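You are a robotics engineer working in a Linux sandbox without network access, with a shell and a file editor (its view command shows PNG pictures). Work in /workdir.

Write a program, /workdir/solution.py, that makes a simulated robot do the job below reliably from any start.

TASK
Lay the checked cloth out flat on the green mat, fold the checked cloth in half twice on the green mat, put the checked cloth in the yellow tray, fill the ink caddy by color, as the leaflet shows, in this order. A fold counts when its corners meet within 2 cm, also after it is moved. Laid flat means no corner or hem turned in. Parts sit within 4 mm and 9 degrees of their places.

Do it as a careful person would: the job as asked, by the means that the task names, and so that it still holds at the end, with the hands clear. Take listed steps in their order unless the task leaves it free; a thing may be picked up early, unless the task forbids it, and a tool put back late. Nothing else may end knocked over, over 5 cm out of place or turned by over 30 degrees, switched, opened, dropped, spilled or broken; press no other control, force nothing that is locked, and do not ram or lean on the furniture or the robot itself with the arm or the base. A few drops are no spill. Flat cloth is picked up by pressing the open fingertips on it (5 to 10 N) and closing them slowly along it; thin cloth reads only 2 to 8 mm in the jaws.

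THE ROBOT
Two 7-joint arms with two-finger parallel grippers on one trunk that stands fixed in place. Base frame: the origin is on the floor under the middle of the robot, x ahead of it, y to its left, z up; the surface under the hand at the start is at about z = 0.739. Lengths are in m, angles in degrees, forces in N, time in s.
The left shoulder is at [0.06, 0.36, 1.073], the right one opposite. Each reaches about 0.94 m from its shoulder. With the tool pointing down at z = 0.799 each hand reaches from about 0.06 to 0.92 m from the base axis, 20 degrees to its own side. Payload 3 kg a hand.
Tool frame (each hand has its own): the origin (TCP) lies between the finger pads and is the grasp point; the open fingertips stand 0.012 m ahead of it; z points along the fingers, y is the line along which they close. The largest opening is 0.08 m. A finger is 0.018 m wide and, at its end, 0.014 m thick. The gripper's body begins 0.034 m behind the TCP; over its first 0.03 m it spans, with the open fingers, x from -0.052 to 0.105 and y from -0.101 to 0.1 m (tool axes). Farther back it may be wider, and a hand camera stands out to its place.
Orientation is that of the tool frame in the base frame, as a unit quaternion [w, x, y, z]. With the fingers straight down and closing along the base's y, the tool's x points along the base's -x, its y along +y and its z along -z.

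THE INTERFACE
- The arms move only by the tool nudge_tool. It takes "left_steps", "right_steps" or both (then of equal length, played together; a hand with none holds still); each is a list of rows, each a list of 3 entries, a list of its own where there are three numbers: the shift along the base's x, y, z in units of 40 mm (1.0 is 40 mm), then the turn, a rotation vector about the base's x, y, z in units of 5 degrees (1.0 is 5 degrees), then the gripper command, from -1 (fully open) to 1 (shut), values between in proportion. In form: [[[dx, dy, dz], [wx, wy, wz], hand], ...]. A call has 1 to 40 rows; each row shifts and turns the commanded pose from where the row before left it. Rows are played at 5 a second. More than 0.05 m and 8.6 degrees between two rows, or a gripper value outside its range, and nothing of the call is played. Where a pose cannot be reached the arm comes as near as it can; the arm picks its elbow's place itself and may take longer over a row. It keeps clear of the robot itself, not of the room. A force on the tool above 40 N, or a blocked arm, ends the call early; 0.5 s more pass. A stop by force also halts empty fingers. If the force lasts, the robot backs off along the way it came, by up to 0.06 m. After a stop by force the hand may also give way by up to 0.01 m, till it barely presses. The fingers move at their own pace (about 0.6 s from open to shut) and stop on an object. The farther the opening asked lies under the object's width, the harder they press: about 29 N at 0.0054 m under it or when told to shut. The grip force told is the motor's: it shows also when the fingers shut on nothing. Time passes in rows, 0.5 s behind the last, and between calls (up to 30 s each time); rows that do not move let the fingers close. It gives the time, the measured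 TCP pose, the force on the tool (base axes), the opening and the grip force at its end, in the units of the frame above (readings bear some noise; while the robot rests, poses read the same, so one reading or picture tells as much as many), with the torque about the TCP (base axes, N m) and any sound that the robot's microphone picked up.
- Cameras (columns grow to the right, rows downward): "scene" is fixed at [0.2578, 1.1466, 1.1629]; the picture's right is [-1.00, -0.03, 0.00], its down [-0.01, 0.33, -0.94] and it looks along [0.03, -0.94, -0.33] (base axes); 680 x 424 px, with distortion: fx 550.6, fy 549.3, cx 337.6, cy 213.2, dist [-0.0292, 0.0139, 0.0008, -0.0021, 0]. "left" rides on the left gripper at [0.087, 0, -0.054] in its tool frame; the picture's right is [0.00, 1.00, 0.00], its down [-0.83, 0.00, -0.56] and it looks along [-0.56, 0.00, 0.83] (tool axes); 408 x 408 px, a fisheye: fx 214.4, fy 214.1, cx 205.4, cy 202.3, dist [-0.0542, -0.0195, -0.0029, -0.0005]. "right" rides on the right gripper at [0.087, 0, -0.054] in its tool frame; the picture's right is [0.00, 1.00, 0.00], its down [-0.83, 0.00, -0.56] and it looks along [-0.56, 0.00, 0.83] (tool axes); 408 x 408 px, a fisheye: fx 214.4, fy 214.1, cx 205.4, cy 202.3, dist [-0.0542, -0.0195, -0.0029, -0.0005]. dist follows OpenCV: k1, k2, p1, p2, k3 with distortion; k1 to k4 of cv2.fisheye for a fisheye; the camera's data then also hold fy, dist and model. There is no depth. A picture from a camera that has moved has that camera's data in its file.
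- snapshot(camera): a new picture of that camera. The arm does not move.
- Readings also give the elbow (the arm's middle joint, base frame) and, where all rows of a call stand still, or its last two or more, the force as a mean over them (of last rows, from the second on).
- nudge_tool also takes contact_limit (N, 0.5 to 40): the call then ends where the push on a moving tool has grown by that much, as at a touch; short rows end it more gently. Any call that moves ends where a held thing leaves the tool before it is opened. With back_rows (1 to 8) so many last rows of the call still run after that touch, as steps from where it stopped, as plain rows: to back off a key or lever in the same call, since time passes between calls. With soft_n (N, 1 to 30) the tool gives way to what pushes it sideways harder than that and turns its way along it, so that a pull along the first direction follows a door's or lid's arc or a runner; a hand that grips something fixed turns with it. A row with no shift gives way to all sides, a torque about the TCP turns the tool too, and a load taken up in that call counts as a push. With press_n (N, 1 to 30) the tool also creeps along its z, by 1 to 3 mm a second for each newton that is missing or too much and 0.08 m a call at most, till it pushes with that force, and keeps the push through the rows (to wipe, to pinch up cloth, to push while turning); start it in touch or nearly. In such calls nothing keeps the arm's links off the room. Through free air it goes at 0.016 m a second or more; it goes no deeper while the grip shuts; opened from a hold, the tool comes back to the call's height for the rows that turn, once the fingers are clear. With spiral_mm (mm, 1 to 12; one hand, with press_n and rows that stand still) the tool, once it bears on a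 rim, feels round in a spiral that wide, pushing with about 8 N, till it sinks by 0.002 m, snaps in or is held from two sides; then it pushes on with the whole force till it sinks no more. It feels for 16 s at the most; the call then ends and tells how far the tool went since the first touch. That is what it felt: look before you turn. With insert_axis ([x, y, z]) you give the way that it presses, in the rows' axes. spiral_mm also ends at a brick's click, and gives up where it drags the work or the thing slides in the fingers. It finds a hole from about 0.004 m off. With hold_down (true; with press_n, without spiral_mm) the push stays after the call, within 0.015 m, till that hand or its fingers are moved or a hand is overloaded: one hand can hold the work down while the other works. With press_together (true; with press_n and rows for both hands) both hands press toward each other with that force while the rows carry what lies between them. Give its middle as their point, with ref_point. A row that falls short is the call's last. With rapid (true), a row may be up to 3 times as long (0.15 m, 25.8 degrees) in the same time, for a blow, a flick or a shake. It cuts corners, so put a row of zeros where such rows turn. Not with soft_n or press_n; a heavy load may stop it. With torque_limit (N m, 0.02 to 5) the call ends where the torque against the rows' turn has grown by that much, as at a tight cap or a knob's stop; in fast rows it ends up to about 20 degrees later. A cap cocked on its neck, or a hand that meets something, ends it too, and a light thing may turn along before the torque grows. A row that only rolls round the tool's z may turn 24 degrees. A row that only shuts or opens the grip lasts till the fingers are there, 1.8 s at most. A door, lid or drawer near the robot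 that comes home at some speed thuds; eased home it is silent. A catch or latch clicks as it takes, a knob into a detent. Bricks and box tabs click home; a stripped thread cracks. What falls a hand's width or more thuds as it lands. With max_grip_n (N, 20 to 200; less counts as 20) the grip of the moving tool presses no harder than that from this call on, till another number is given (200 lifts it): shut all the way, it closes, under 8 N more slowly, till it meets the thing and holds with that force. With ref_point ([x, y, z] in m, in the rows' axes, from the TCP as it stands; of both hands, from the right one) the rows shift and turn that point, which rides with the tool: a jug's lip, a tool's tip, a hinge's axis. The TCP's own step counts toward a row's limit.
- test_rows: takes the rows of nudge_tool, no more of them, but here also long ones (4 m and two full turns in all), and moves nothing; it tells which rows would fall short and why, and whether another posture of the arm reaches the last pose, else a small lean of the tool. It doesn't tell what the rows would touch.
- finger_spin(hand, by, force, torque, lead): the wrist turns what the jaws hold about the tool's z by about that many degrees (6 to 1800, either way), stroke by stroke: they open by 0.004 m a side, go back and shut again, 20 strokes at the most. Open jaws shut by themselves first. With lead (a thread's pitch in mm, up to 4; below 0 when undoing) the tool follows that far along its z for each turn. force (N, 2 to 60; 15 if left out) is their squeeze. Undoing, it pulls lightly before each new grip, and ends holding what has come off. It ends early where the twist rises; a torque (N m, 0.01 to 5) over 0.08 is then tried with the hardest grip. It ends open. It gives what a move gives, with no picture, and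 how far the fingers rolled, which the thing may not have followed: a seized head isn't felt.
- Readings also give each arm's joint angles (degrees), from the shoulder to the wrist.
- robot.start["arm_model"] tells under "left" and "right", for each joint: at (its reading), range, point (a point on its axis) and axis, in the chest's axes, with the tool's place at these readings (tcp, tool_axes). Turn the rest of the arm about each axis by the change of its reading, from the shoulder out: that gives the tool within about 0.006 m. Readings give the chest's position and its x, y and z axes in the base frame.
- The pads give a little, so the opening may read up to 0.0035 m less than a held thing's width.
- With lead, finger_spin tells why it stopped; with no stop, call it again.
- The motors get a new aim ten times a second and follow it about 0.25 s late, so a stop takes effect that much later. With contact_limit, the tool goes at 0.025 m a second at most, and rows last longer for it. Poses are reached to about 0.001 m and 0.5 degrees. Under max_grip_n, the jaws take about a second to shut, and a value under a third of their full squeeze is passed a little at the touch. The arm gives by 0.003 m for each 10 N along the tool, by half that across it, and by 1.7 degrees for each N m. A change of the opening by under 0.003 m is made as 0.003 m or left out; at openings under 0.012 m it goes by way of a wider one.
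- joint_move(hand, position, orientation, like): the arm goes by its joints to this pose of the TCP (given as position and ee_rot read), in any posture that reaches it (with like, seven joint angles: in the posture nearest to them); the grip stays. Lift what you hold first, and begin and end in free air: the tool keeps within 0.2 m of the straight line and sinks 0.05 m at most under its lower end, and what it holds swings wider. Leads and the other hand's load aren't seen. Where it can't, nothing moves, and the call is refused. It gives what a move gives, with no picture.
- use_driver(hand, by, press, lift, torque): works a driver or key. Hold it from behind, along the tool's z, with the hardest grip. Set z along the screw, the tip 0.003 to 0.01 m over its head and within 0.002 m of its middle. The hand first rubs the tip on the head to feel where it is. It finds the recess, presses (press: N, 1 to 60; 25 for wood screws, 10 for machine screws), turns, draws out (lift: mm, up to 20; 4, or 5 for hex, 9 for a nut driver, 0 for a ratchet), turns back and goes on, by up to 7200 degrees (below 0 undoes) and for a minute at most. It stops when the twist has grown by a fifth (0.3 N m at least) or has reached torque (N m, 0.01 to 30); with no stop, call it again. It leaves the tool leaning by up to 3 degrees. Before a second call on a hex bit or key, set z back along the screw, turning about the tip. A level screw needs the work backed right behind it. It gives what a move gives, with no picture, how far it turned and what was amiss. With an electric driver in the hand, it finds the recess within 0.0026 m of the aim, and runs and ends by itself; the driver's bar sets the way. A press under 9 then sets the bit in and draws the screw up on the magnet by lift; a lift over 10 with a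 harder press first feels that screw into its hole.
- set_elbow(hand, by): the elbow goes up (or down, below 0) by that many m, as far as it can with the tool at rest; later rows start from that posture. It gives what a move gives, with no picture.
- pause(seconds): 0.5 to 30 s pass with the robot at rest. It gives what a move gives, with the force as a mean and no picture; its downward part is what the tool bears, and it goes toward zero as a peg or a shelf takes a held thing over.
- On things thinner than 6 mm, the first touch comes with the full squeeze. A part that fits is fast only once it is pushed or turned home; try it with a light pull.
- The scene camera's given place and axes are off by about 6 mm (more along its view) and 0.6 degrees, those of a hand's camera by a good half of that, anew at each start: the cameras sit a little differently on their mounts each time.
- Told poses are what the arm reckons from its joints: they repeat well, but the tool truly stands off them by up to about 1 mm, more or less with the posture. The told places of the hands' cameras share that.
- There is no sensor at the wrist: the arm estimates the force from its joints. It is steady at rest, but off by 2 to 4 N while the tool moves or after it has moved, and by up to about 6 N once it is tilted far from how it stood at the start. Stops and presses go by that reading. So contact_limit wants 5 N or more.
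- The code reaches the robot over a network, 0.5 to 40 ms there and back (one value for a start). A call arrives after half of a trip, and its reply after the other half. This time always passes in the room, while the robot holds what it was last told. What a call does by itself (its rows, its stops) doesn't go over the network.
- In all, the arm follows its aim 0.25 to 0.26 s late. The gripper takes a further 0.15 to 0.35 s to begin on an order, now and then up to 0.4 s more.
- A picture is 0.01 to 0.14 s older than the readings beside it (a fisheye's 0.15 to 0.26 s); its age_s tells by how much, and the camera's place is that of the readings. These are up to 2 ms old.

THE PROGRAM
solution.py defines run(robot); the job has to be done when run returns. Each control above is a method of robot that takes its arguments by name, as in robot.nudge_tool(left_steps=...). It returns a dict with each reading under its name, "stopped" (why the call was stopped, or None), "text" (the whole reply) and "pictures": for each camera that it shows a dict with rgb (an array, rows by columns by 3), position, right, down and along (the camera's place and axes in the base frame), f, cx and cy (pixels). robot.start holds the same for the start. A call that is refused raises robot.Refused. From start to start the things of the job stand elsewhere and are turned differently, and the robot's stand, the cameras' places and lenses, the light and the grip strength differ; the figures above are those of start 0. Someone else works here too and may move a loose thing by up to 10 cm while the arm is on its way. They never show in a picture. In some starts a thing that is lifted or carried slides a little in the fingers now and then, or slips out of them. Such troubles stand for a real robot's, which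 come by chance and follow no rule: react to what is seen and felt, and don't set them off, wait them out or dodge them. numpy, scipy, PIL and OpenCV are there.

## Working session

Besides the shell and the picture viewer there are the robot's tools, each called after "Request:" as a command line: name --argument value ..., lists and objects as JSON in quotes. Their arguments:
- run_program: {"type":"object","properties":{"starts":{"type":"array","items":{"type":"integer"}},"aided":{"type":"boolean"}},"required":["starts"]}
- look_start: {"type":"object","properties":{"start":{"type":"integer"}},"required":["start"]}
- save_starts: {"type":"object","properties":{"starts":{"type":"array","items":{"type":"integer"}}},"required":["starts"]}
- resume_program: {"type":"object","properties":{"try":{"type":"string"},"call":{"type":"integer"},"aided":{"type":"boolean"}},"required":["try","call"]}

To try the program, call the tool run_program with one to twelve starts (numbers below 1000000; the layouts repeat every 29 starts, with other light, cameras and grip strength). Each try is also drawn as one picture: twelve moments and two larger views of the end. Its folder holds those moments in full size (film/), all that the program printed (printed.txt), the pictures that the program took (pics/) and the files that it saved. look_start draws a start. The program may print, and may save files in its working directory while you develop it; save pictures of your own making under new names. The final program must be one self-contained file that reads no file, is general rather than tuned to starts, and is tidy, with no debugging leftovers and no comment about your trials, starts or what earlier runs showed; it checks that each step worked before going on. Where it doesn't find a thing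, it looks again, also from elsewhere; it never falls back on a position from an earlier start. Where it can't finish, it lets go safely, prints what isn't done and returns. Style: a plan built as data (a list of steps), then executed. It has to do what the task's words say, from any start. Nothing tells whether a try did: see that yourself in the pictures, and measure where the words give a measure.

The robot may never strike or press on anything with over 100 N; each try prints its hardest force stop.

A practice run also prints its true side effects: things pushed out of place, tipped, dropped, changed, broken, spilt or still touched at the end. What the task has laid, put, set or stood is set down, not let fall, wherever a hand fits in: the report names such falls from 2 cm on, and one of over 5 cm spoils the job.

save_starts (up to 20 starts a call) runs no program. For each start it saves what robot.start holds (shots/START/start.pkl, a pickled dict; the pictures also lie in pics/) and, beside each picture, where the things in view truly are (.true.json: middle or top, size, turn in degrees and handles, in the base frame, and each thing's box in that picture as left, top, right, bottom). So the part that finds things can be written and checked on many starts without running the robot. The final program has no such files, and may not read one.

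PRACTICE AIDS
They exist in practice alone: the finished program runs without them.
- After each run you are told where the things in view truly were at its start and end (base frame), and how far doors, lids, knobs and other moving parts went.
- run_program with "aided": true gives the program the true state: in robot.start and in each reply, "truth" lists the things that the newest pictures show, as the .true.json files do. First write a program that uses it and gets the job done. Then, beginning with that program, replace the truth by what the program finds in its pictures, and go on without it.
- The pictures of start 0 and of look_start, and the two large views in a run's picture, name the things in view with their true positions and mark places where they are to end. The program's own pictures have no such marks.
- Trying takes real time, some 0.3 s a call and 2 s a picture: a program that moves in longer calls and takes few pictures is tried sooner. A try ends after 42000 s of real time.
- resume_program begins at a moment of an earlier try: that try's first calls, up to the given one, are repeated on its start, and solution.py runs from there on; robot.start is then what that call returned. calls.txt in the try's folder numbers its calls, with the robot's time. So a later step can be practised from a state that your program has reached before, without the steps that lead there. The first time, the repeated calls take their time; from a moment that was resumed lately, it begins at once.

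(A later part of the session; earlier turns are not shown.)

```bash
cd /workdir && ls && ls src exp tools && wc -l src/* && cat src/00_head.py src/10_geometry.py src/20_camera.py
```

```text
__pycache__
exp
pics
runs
shots
solution.py
src
start0
tools
v
exp:
base0.py
cal_0.pkl
cal_1.pkl
cal_12.pkl
cal_13.pkl
cal_15.pkl
cal_17.pkl
cal_2.pkl
cal_20.pkl
cal_25.pkl
cal_27.pkl
cal_28.pkl
cal_3.pkl
cal_30.pkl
cal_32.pkl
cal_4.pkl
cal_5.pkl
cal_7.pkl
cal_8.pkl
cal_9.pkl
dev.py
e1.py
e10.py
e11.py
e12.py
e13.py
e14.py
e15.py
e16.py
e17.py
e18.py
e19.py
e2.py
e20.py
e21.py
e22.py
e23.py
e24.py
e25.py
e26.py
e27.py
e3.py
e4.py
e5.py
e6.py
e7.py
e8.py
e9.py
k
layouts.pkl
lib1.py

src:
00_head.py
10_geometry.py
20_camera.py
30_arms.py
40_table.py
50_sight.py
60_cloth.py

tools:
build.sh
common.py
cs.py
fm.py
lg.sh
pv.py
sn.py
sol.py
t1.py
t10.py
t2.py
t3.py
t4.py
t5.py
t9.py
zm.py
   29 src/00_head.py
  169 src/10_geometry.py
   73 src/20_camera.py
  120 src/30_arms.py
  230 src/40_table.py
  108 src/50_sight.py
  272 src/60_cloth.py
 1001 total
"""Lay out, fold twice and stow the checked cloth, then fill the ink caddy by colour.

Lengths are in metres and angles in degrees, in the robot's base frame.
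"""
from dataclasses import dataclass, field
from itertools import product

import cv2
import numpy as np
from scipy import ndimage
from scipy.optimize import least_squares, minimize
from scipy.spatial import cKDTree
from scipy.spatial.transform import Rotation

HANDS = ("left", "right")
OTHER = {"left": "right", "right": "left"}
SIDE = {"left": 1.0, "right": -1.0}
UP = np.array([0.0, 0.0, 1.0])
ROUGH_TABLE_Z = 0.739
FULL_OPENING = 0.08
FINGERTIP = 0.013
FINGER_WIDTH = 0.018
FINGER_THICKNESS = 0.014


class Trouble(Exception):
    """Something did not go as it should."""


# ---------------------------------------------------------------- geometry

def unit(v):
    v = np.asarray(v, float)
    return v / max(np.linalg.norm(v), 1e-12)


def heading(angle):
    return np.array([np.cos(np.radians(angle)), np.sin(np.radians(angle))])


def angle_of(v):
    return float(np.degrees(np.arctan2(v[1], v[0])))


def wrap(angle, period=360.0):
    return (angle + period / 2) % period - period / 2


def left_of(v):
    return np.array([-v[1], v[0]])


def at(xy, z):
    """Points of the plan view, lifted to the height z."""
    xy = np.asarray(xy, float)[..., :2]
    return np.concatenate([xy, np.broadcast_to(np.asarray(z, float)[..., None], xy[..., :1].shape)], -1)


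def turn(axis, angle):
    return Rotation.from_rotvec(unit(axis) * np.radians(angle))


def facing(yaw, lean=0.0):
    """Fingers down with the camera behind them, seen along yaw; lean swings the fingertips ahead."""
    return turn(UP, yaw) * turn([0, 1, 0], 180.0 - lean)


@dataclass
class Pose:
    p: np.ndarray
    r: Rotation

    def shifted(self, shift):
        return Pose(self.p + shift, self.r)

    def raised(self, height):
        return self.shifted(UP * height)

    def turned(self, swing, pivot):
        return Pose(pivot + swing.apply(self.p - pivot), swing * self.r)

    def towards(self, other, share):
        swing = (other.r * self.r.inv()).as_rotvec()
        return Pose(self.p + (other.p - self.p) * share, Rotation.from_rotvec(swing * share) * self.r)

    def gap(self, other):
        """Distance and angle to another pose."""
        return np.linalg.norm(other.p - self.p), np.degrees((other.r * self.r.inv()).magnitude())

    @property
    def yaw(self):
        return wrap(angle_of(self.r.apply([0, 1, 0])) - 90.0)

    @property
    def tip(self):
        return self.p + self.r.apply(UP) * FINGERTIP


def on_tips(xy, z, r):
    """The pose that has the fingertips over xy and their lowest edge at the height z."""
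    edge = FINGER_WIDTH / 2 * abs(r.apply([1, 0, 0])[2])
    return Pose(at(xy, z + edge) - r.apply(UP) * FINGERTIP, r)


@dataclass
class Rect:
    """A rectangle in the plan view; size[0] lies along yaw."""
    centre: np.ndarray
    size: np.ndarray
    yaw: float

    @property
    def axes(self):
        return np.array([heading(self.yaw), heading(self.yaw + 90)])

    def world(self, local):
        return self.centre + np.asarray(local, float) @ self.axes

    def local(self, xy):
        return (np.asarray(xy, float)[..., :2] - self.centre) @ self.axes.T

    def corners(self):
        return self.world(np.array([[1, 1], [-1, 1], [-1, -1], [1, -1]]) * self.size / 2)

    def inset(self, xy):
        """How far points lie inside the rectangle; below 0 for those outside."""
        return (self.size / 2 - np.abs(self.local(xy))).min(-1)

    def seen_along(self, yaw):
        """The same rectangle, described by the side that runs most nearly along yaw."""
        quarters = round(wrap(yaw - self.yaw) / 90)
        return Rect(self.centre, self.size[::-1] if quarters % 2 else self.size, wrap(self.yaw + 90 * quarters))

    @staticmethod
    def around(points):
        centre, size, yaw = cv2.minAreaRect(np.asarray(points, np.float32) * 1000)
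        return Rect(np.array(centre) / 1000, np.array(size) / 1000, yaw)

    @staticmethod
    def along(outline):
        """The rectangle whose sides follow an outline best."""
        box = Rect.around(outline)

        def varied(v):
            return Rect(box.centre + v[:2] / 1000, box.size + v[2:4] / 1000, box.yaw + v[4])

        return varied(least_squares(lambda v: varied(v).inset(outline) * 1000, np.zeros(5), loss="soft_l1").x)


class Grid:
    """A raster over a rectangle of the plan view."""

    def __init__(self, rect, cell):
        self.rect, self.cell = rect, cell
        self.shape = tuple(np.round(rect.size / cell).astype(int))
        self.xy = self.world(np.stack(np.indices(self.shape), -1))

    def world(self, index):
        return self.rect.world((np.asarray(index) - (np.array(self.shape) - 1) / 2) * self.cell)

    def index(self, xy):
        return self.rect.local(xy) / self.cell + (np.array(self.shape) - 1) / 2

    def read(self, raster, xy):
        """The raster's values at points; 0 outside it."""
        index = self.index(xy)
        values = ndimage.map_coordinates(raster.astype(np.float32), index.reshape(-1, 2).T, order=1)
        return values.reshape(index.shape[:-1])

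    def disc(self, radius):
        across = 2 * max(1, round(radius / self.cell)) + 1
        return cv2.getStructuringElement(cv2.MORPH_ELLIPSE, (across, across))

    def grown(self, mask, radius):
        """The mask widened by radius, or narrowed where that is below 0."""
        operation = cv2.dilate if radius > 0 else cv2.erode
        return operation(mask.astype(np.uint8), self.disc(abs(radius)), borderValue=0) > 0

    def closed(self, mask, radius):
        return self.grown(self.grown(mask, radius), -radius)

    def opened(self, mask, radius):
        return self.grown(self.grown(mask, -radius), radius)

    def area(self, mask):
        return mask.sum() * self.cell ** 2

    def patches(self, mask, least_area):
        """The connected parts of a mask, the largest first."""
        labels, _ = ndimage.label(mask)
        sizes = np.bincount(labels.ravel())[1:] * self.cell ** 2
        return [labels == k + 1 for k in np.argsort(-sizes) if sizes[k] >= least_area]

    def outline(self, mask):
        contours, _ = cv2.findContours(mask.astype(np.uint8), cv2.RETR_EXTERNAL, cv2.CHAIN_APPROX_NONE)
        return self.world(max(contours, key=len)[:, 0, ::-1])


# ---------------------------------------------------------------- cameras

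class Picture:
    """A hand camera's picture. The mount corrects the camera's told place: a shift and a turn in its own axes."""
    WIDEST_RAY = 1.03
    BODY_SLOPE = 0.34
    FINGER_BOXES = ((0.011, -0.002, 0.017, -0.011, 0.015), (0.014, 0.001, 0.030, -0.040, -0.008))

    def __init__(self, data, tool, opening, mount):
        self.data, self.tool, self.opening = data, tool, opening
        self.rgb = np.asarray(data["rgb"], np.float32)
        self.focal = np.array([data["f"], data["fy"]])
        self.middle = np.array([data["cx"], data["cy"]])
        self.angles = np.linspace(0, 1.3, 400)
        self.radii = self.angles * np.polyval([*data["dist"][::-1], 1.0], self.angles ** 2)
        self.remount(mount)
        self.clear = self.unhidden_pixels()

    def remount(self, mount):
        told = Rotation.from_matrix(np.array([self.data[k] for k in ("right", "down", "along")]).T)
        self.eye = np.asarray(self.data["position"]) + told.apply(mount[:3])
        self.axes = (told * Rotation.from_rotvec(mount[3:])).as_matrix()

    def pixels(self, points):
        seen = (np.asarray(points) - self.eye) @ self.axes
        off_axis = np.maximum(np.hypot(seen[..., 0], seen[..., 1]), 1e-9)
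        radius = np.interp(np.arctan2(off_axis, seen[..., 2]), self.angles, self.radii, right=3.0)
        return self.middle + self.focal * seen[..., :2] * (radius / off_axis)[..., None]

    def rays(self, pixels):
        spread = (np.asarray(pixels, float) - self.middle) / self.focal
        radius = np.maximum(np.linalg.norm(spread, axis=-1, keepdims=True), 1e-9)
        angle = np.interp(radius, self.radii, self.angles)
        return np.concatenate([spread / radius * np.sin(angle), np.cos(angle)], -1) @ self.axes.T

    def on_level(self, pixels, z):
        rays = self.rays(pixels)
        return self.eye + rays * ((z - self.eye[2]) / np.minimum(rays[..., 2:], -1e-3))

    def unhidden_pixels(self):
        """The pixels inside the lens's circle that neither the fingers nor the gripper's body cover."""
        clear = np.zeros(self.rgb.shape[:2], np.uint8)
        radius = self.focal[0] * np.interp(self.WIDEST_RAY, self.angles, self.radii)
        cv2.circle(clear, tuple(np.round(self.middle).astype(int).tolist()), int(radius), 1, -1)
        for side, (half, inner, outer, back, front) in product((1, -1), self.FINGER_BOXES):
            box = np.array(list(product((-half, half), (inner, outer), (back, front))))
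            box[:, 1] = side * (box[:, 1] + self.opening / 2)
            corners = self.pixels(self.tool.p + self.tool.r.apply(box))
            cv2.fillConvexPoly(clear, cv2.convexHull(np.round(corners).astype(np.int32)), 0)
        rays = self.rays(np.stack(np.indices(clear.shape)[::-1], -1)) @ self.tool.r.as_matrix()
        clear[rays[..., 2] < -self.BODY_SLOPE * rays[..., 0]] = 0
        return clear

    def colours(self, points):
        """The colours seen at a 2-D array of points, and which of the points are in view."""
        pixels = self.pixels(points).astype(np.float32)
        return (cv2.remap(self.rgb, pixels, None, cv2.INTER_LINEAR, borderMode=cv2.BORDER_REPLICATE),
                cv2.remap(self.clear, pixels, None, cv2.INTER_NEAREST) > 0)


def plan_view(pictures, grid, z):
    """The level z as seen from above, each spot taken from the camera nearest to it."""
    rgb = np.zeros(grid.shape + (3,), np.float32)
    best = np.full(grid.shape, np.inf)
    points = at(grid.xy, z)
    for picture in pictures:
        colours, seen = picture.colours(points)
        distance = np.where(seen, np.linalg.norm(points - picture.eye, axis=-1), np.inf)
        rgb[distance < best] = colours[distance < best]
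        best = np.minimum(best, distance)
    return rgb, np.isfinite(best)
```

```bash
cd /workdir && cat src/30_arms.py src/40_table.py
```

```text
# ---------------------------------------------------------------- arms

class Arms:
    """Moves the two hands by absolute poses and openings, and takes their cameras' pictures."""
    ROW_TIME = 0.2
    WRIST_BACK, WRIST_ASIDE = 0.207, 0.088
    STRETCH_RANGE = (0.235, 0.712)

    def __init__(self, robot):
        self.robot = robot
        self.state = robot.start
        chest = np.array(robot.start["chest position"])
        self.shoulder = {h: chest + [0.06, 0.36 * SIDE[h], 0.0] for h in HANDS}
        self.asked_opening = {h: FULL_OPENING for h in HANDS}
        self.mount = {h: np.zeros(6) for h in HANDS}

    def pose(self, hand):
        w, x, y, z = self.state[hand + "_ee_rot"]
        return Pose(np.array(self.state[hand + "_position"]), Rotation.from_quat([x, y, z, w]))

    def opening(self, hand):
        return self.state[hand + "_opening"]

    def picture(self, hand):
        data = self.robot.snapshot(camera=hand)["pictures"][hand]
        return Picture(data, self.pose(hand), self.opening(hand), self.mount[hand])

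    def bearing(self, hand, xy):
        return angle_of(np.asarray(xy)[:2] - self.shoulder[hand][:2])

    def twist(self, hand, pose):
        """How far the wrist is rolled from the middle of its range."""
        return wrap(pose.yaw - self.bearing(hand, pose.p) + 45 * SIDE[hand])

    def reserve(self, hand, *poses):
        """How much reach is left at the worst of the poses; below 0 where one is out of reach."""
        least = np.inf
        for pose in poses:
            x, y, z = pose.r.inv().apply(self.shoulder[hand] - pose.p)
            stretch = np.hypot(np.hypot(x, y) - self.WRIST_ASIDE, z + self.WRIST_BACK)
            least = min(least, stretch - self.STRETCH_RANGE[0], self.STRETCH_RANGE[1] - stretch,
                        (152 - abs(self.twist(hand, pose))) * 0.004)
        return least

    def within_reach(self, hand, pose, reserve=0.02):
        """The pose, shifted along the line from the shoulder as little as it takes to reach it."""
        outward = at(heading(self.bearing(hand, pose.p)), 0)
        options = (pose.shifted(outward * shift) for shift in sorted(np.arange(-100, 60) * 0.005, key=abs))
        return next((option for option in options if self.reserve(hand, option) >= reserve), pose)

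    def play(self, tracks, **options):
        """Plays a list of (pose, opening) for each hand, a row for each entry. Tells why it stopped, if it did."""
        rows = {}
        for hand, track in tracks.items():
            before = [self.pose(hand)] + [pose for pose, _ in track]
            rows[hand] = [[((pose.p - last.p) / 0.04).tolist(),
                           ((pose.r * last.r.inv()).as_rotvec(degrees=True) / 5).tolist(),
                           float(np.clip(1 - 2 * opening / FULL_OPENING, -1, 1))]
                          for last, (pose, opening) in zip(before, track)]
            self.asked_opening[hand] = track[-1][1]
        for first in range(0, max(map(len, rows.values())), 40):
            steps = {hand + "_steps": rows[hand][first:first + 40] for hand in rows}
            self.state = self.robot.nudge_tool(**steps, **options)
            if self.state["stopped"]:
                break
        return self.state["stopped"]

    def between(self, hand, start, goal, share):
        """A pose on the way to the goal, with the wrist rolling the way round that its range allows."""
        roll = (self.twist(hand, goal) - self.twist(hand, start)
                + wrap(self.bearing(hand, goal.p) - self.bearing(hand, start.p)))
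        if abs(wrap(goal.yaw - start.yaw)) < 20:
            roll = wrap(goal.yaw - start.yaw)
        pose = start.towards(Pose(goal.p, turn(UP, -roll) * goal.r), share)
        return Pose(pose.p, turn(UP, roll * share) * pose.r)

    def glide(self, goals, speed=0.2, opening=None, **options):
        """One straight move of each given hand, easing off at the end. Tells why it stopped, if it did."""
        starts = {hand: self.pose(hand) for hand in goals}
        rows = 1.0
        for hand, goal in goals.items():
            distance, angle = starts[hand].gap(self.between(hand, starts[hand], goal, 0.1))
            rows = max(rows, 10 * distance / (speed * self.ROW_TIME), 10 * angle / 7.5)
        pace = np.ones(int(np.ceil(rows)))
        if speed > 0.06 and rows > 1:
            pace = np.r_[0.5, pace[1:], 0.45, 0.15]
        shares = np.cumsum(pace) / pace.sum()
        return self.play({hand: [(self.between(hand, starts[hand], goal, share),
                                  self.asked_opening[hand] if opening is None else opening) for share in shares]
                          for hand, goal in goals.items()}, **options)

    def move(self, goals, speed=0.2, opening=None, within=0.004):
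        """Brings each given hand to its goal, or raises Trouble."""
        for _ in range(3):
            stopped = self.glide(goals, speed, opening)
            gaps = np.array([self.pose(hand).gap(goal) for hand, goal in goals.items()]).max(0)
            if gaps[0] <= within and gaps[1] <= 0.5 + 400 * within:
                return
            if stopped and "force" in stopped:
                raise Trouble("a hand met something on its way")
        if gaps[0] > within + 0.006 or gaps[1] > 5:
            raise Trouble("a hand cannot reach its goal")

    def lift(self, hands, height, speed=0.15):
        self.move({hand: self.pose(hand).raised(height) for hand in hands}, speed, within=0.01)

    def set_opening(self, hands, opening, **options):
        return self.play({hand: [(self.pose(hand), opening)] for hand in hands}, **options)

    def swing_elbow_out(self, hand):
        """Close to the shoulder, the arm presses steadily only with its elbow low."""
        above = self.state[hand + "_elbow"][2] - self.shoulder[hand][2]
        if np.linalg.norm((self.pose(hand).p - self.shoulder[hand])[:2]) < 0.42 and above > 0.18:
            self.state = self.robot.set_elbow(hand=hand, by=0.16 - above)

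    def touch_down(self, hand, goal, force=5.0, speed=0.015):
        """Goes slowly towards the goal until the hand meets something; tells whether it did."""
        return bool(self.glide({hand: goal}, speed, contact_limit=force))


# ---------------------------------------------------------------- colours

def greenness(rgb):
    red, green, blue = np.moveaxis(rgb, -1, 0)
    return np.where(green > 0.95 * blue, (green - red) / (green + red + 12), 0.0)


def redness(rgb):
    red, green, blue = np.moveaxis(rgb, -1, 0)
    return (red - green - np.maximum(green - blue, 0)) / (red + green + 12)


def yellowness(rgb):
    red, green, blue = np.moveaxis(rgb, -1, 0)
    return (np.minimum(red, green) - blue - 0.5 * np.abs(red - green)) / (green + blue + 12)


def blueness(rgb):
    red, green, blue = np.moveaxis(rgb, -1, 0)
    return np.where(blue > green, (blue - red) / (blue + red + 12), 0.0)


def without_cast(rgb, bare_table):
    """The colours rescaled so that the bare table, which covers much of the given mask, is grey."""
    samples = rgb[bare_table]
    if len(samples) < 30:
        return rgb
    paleness = samples.min(1)
    pale = samples[paleness >= np.percentile(paleness, 60)]
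    unclipped = pale[pale.max(1) < 250]
    white = np.median(unclipped if len(unclipped) > 0.2 * len(pale) else pale, 0) + 1
    return rgb * (white.mean() / white)


# ---------------------------------------------------------------- table and mat

MAT_SIZE = np.array([0.37, 0.41])
MAT_THICKNESS = 0.002


def rough_mat(pictures):
    """The mat's place from its green, or None where too little of it shows."""
    grid = Grid(Rect(np.array([0.62, 0.0]), np.array([1.0, 2.0]), 0.0), 0.005)
    green, other = np.zeros(grid.shape, bool), np.zeros(grid.shape, bool)
    for picture in pictures:
        rgb, seen = picture.colours(at(grid.xy, ROUGH_TABLE_Z))
        green |= seen & (greenness(rgb) > 0.15)
        other |= seen & ~grid.closed(redness(rgb) > 0.2, 0.02)
    patches = grid.patches(grid.opened(green, 0.01), 0.4 * MAT_SIZE.prod())
    if not patches:
        return None
    votes = cv2.GaussianBlur(np.where(patches[0], 1.0, -1.0 * other), (0, 0), 1.0)
    spots = Grid(Rect(np.zeros(2), MAT_SIZE, 0.0), 0.005).xy
    box = Rect.around(grid.xy[patches[0]]).seen_along(0)

    def placed(v):
        return Rect(box.centre + v[:2] / 100, MAT_SIZE, box.yaw + v[2])

    return placed(minimize(lambda v: -grid.read(votes, placed(v).world(spots)).mean(), np.zeros(3),
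                           method="Nelder-Mead", options={"initial_simplex": np.vstack([np.zeros(3), np.eye(3)])}).x)


def mat_edge_pixels(picture):
    """Where the mat's green meets the bare table, to a fraction of a pixel."""
    rgb = cv2.GaussianBlur(picture.rgb, (0, 0), 0.8)
    green = ndimage.binary_opening(greenness(rgb) > 0.13, iterations=2)
    spoilt = ndimage.binary_dilation((redness(rgb) > 0.2) | (picture.clear == 0), iterations=7)
    rim = np.argwhere(green & ~ndimage.binary_erosion(green) & ~spoilt)
    outward = -np.stack(np.gradient(ndimage.gaussian_filter(green * 1.0, 2.5)), -1)[tuple(rim.T)]
    outward /= np.maximum(np.linalg.norm(outward, axis=1, keepdims=True), 1e-9)
    steps = np.linspace(-3.5, 4.5, 17)
    profile = ndimage.map_coordinates(rgb[..., 0], (rim + steps[:, None, None] * outward).T, order=1)
    dark, light = profile[:, :1], profile[:, -1:]
    rise = np.clip((profile - dark) / np.maximum(light - dark, 1), 0, 1)
    edge = rim + outward * (steps[-1] + 0.25 - 0.5 * rise.sum(1, keepdims=True))
    return edge[light[:, 0] > 1.8 * dark[:, 0], ::-1]


class Table:
    """Knows where the mat lies and how high, and brings the hands and their cameras about over it."""

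    def __init__(self, arms):
        self.arms = arms
        self.mat = None
        self.mat_z = ROUGH_TABLE_Z + MAT_THICKNESS

    @property
    def z(self):
        return self.mat_z - MAT_THICKNESS

    def shortfall(self, hand, spots, r):
        """How much reach the hand lacks to work at all the spots with this orientation."""
        poses = [on_tips(xy, self.mat_z + height, r) for xy in spots for height in (0.0, 0.1)]
        return max(0.018 - self.arms.reserve(hand, *poses), 0.0)

    def leaning(self, hand, spots, yaw, lean=0.0):
        """The orientation along yaw, as near to the given lean as lets the hand work at all the spots."""
        leans = sorted(range(-40, 23, 2), key=lambda other: abs(other - lean))
        return min((facing(yaw, other) for other in leans), key=lambda r: self.shortfall(hand, spots, r))

    def stance(self, spots, yaws, hands=HANDS):
        """The hand that suits work at the spots best, and its orientation at each: along one of the yaws or against it."""
        def strain(option):
            hand, rs = option
            twist = max(abs(self.arms.twist(hand, on_tips(xy, self.z, r))) for xy, r in zip(spots, rs))
            distance = np.linalg.norm(np.mean(spots, 0) - self.arms.shoulder[hand][:2])
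            return (max(200 * self.shortfall(hand, [xy], r) + 8 * (1 + r.apply(UP)[2]) for xy, r in zip(spots, rs))
                    + (twist / 150) ** 2 + abs(distance - 0.5))

        return min(((hand, [self.leaning(hand, [xy], yaw + flip) for xy in spots])
                    for hand, yaw, flip in product(hands, yaws, (0, 180))), key=strain)

    def rest_pose(self, hand, clear_of):
        """A place for an idle hand, up and well to its own side of the given point."""
        aside = np.clip(SIDE[hand] * clear_of[1] + 0.42, 0.30, 0.85)
        xy = np.array([0.38, SIDE[hand] * aside])
        return Pose(at(xy, self.z + 0.27), facing(self.arms.bearing(hand, xy)))

    def make_room(self, hand, xy):
        """Takes the other hand out of the way of work at xy."""
        other = OTHER[hand]
        now, rest = self.arms.pose(other), self.rest_pose(other, xy)
        if SIDE[other] * (rest.p[1] - now.p[1]) > 0.07:
            self.travel({other: rest})

    def travel(self, goals, opening=None, clearance=0.11, speed=0.24):
        """Takes hands to their goals, keeping that high over the table on the way."""
        def lifted(pose):
            return pose.raised(max(0.0, self.z + clearance - pose.p[2]))

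        starts = {hand: self.arms.pose(hand) for hand in goals}
        if any(pose.p[2] < self.z + clearance - 0.01 for pose in starts.values()):
            self.arms.move({hand: lifted(pose) for hand, pose in starts.items()}, speed, within=0.01)
        for hand, goal in goals.items():
            self.turn_within_reach(hand, lifted(goal), speed)
        self.arms.move({hand: lifted(pose) for hand, pose in goals.items()}, speed, opening, within=0.008)
        if any(pose.p[2] < self.z + clearance for pose in goals.values()):
            self.arms.move(goals, min(speed, 0.15))

    def turn_within_reach(self, hand, goal, speed):
        """Where the straight way to the goal leaves the arm's reach, turns the hand at an easy distance first."""
        arms, start = self.arms, self.arms.pose(hand)
        if arms.reserve(hand, *(arms.between(hand, start, goal, share) for share in np.linspace(0.1, 0.9, 9))) < 0:
            easy = arms.shoulder[hand][:2] + 0.55 * heading(arms.bearing(hand, (start.p + goal.p) / 2))
            for r in (start.r, goal.r):
                arms.move({hand: Pose(at(easy, max(start.p[2], goal.p[2])), r)}, speed, within=0.02)

    def look_from(self, hand, pose):
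        pose = self.arms.within_reach(hand, pose)
        self.make_room(hand, pose.p)
        self.travel({hand: pose}, FULL_OPENING)
        return self.arms.picture(hand)

    def look_at(self, hand, xy, height, yaw=None, lean=-12.0):
        """A picture of the spot xy from about that height."""
        yaw = self.arms.bearing(hand, xy) if yaw is None else yaw
        r = facing(yaw, lean)
        eye = at(xy - heading(yaw) * 0.05 * height, self.z + height)
        return self.look_from(hand, Pose(eye - r.apply([0.087, 0.0, -0.054]), r))

    def nearer_hand(self, xy):
        return min(HANDS, key=lambda hand: abs(np.linalg.norm(xy - self.arms.shoulder[hand][:2]) - 0.45))

    def find_mat(self):
        arms = self.arms
        pictures = [arms.picture(hand) for hand in HANDS]
        for aside in (0.22, 0.6, None):
            self.mat = rough_mat(pictures)
            if self.mat is not None:
                return
            if aside is not None:
                self.travel({h: Pose(np.array([0.45, aside * SIDE[h], 1.15]), facing(0)) for h in HANDS})
                pictures += [arms.picture(hand) for hand in HANDS]
        raise Trouble("the green mat is not to be seen")

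    def survey(self):
        """Finds the mat, feels its height, and learns from its edges how the cameras sit on the hands."""
        self.find_mat()
        feeler = self.nearer_hand(self.mat.centre)
        views = {}
        for hand in (OTHER[feeler], feeler):
            bearing = self.arms.bearing(hand, self.mat.centre)
            views[hand] = [self.look_at(hand, self.mat.centre, height, bearing + swing * SIDE[hand], lean)
                           for height, swing, lean in ((0.24, 50, -20), (0.32, 0, -10), (0.18, -30, 5),
                                                       (0.22, -100, -15))]
        self.fit_cameras(views, height_felt=False)
        self.feel_mat(feeler, views[feeler])
        self.fit_cameras(views, height_felt=True)

    def feel_mat(self, hand, pictures):
        grid = Grid(self.mat, 0.005)
        rgb, _ = plan_view(pictures, grid, self.mat_z)
        room = ndimage.distance_transform_edt(np.pad(grid.closed(greenness(rgb) > 0.12, 0.005), 1))[1:-1, 1:-1]
        spot = grid.world(np.unravel_index(room.argmax(), room.shape))
        pose = Pose(at(spot, self.mat_z + FINGERTIP), facing(self.arms.pose(hand).yaw))
        self.travel({hand: pose.raised(0.018)}, opening=0.02)
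        if not self.arms.touch_down(hand, pose.raised(-0.02)):
            raise Trouble("the mat is not where it was seen")
        self.mat_z = self.arms.pose(hand).p[2] - FINGERTIP
        self.arms.lift([hand], 0.1)

    def fit_cameras(self, views, height_felt):
        edges = {hand: [mat_edge_pixels(picture) for picture in views[hand]] for hand in HANDS}
        mount_spread = np.array([0.004] * 3 + [0.007] * 3)

        def unpack(v):
            mat = Rect(self.mat.centre + v[:2] * 0.01, MAT_SIZE + v[4] * 0.001, self.mat.yaw + v[2])
            z = self.mat_z + (0.0 if height_felt else v[3] * 0.01)
            return mat, z, dict(zip(HANDS, v[5:].reshape(2, 6) * mount_spread))

        def misses(v):
            mat, z, mounts = unpack(v)
            out = []
            for hand in HANDS:
                for picture, pixels in zip(views[hand], edges[hand]):
                    picture.remount(mounts[hand])
                    points = picture.on_level(pixels, z)
                    pixel_size = ((points - picture.eye) ** 2).sum(1) / (picture.eye[2] - z) / picture.focal[0]
                    out.append(mat.inset(points) / pixel_size)
            return np.concatenate(out)

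        v = np.zeros(17)
        for gate, scale in ((15.0, 2.0), (2.0, 0.4)):
            near = np.abs(misses(v)) < gate
            if near.sum() < 600:
                raise Trouble("the mat's edges are not to be made out")
            v = least_squares(lambda v: np.r_[misses(v)[near], 0.3 * v], v, loss="soft_l1", f_scale=scale).x
        self.mat, self.mat_z, self.arms.mount = unpack(v)
```

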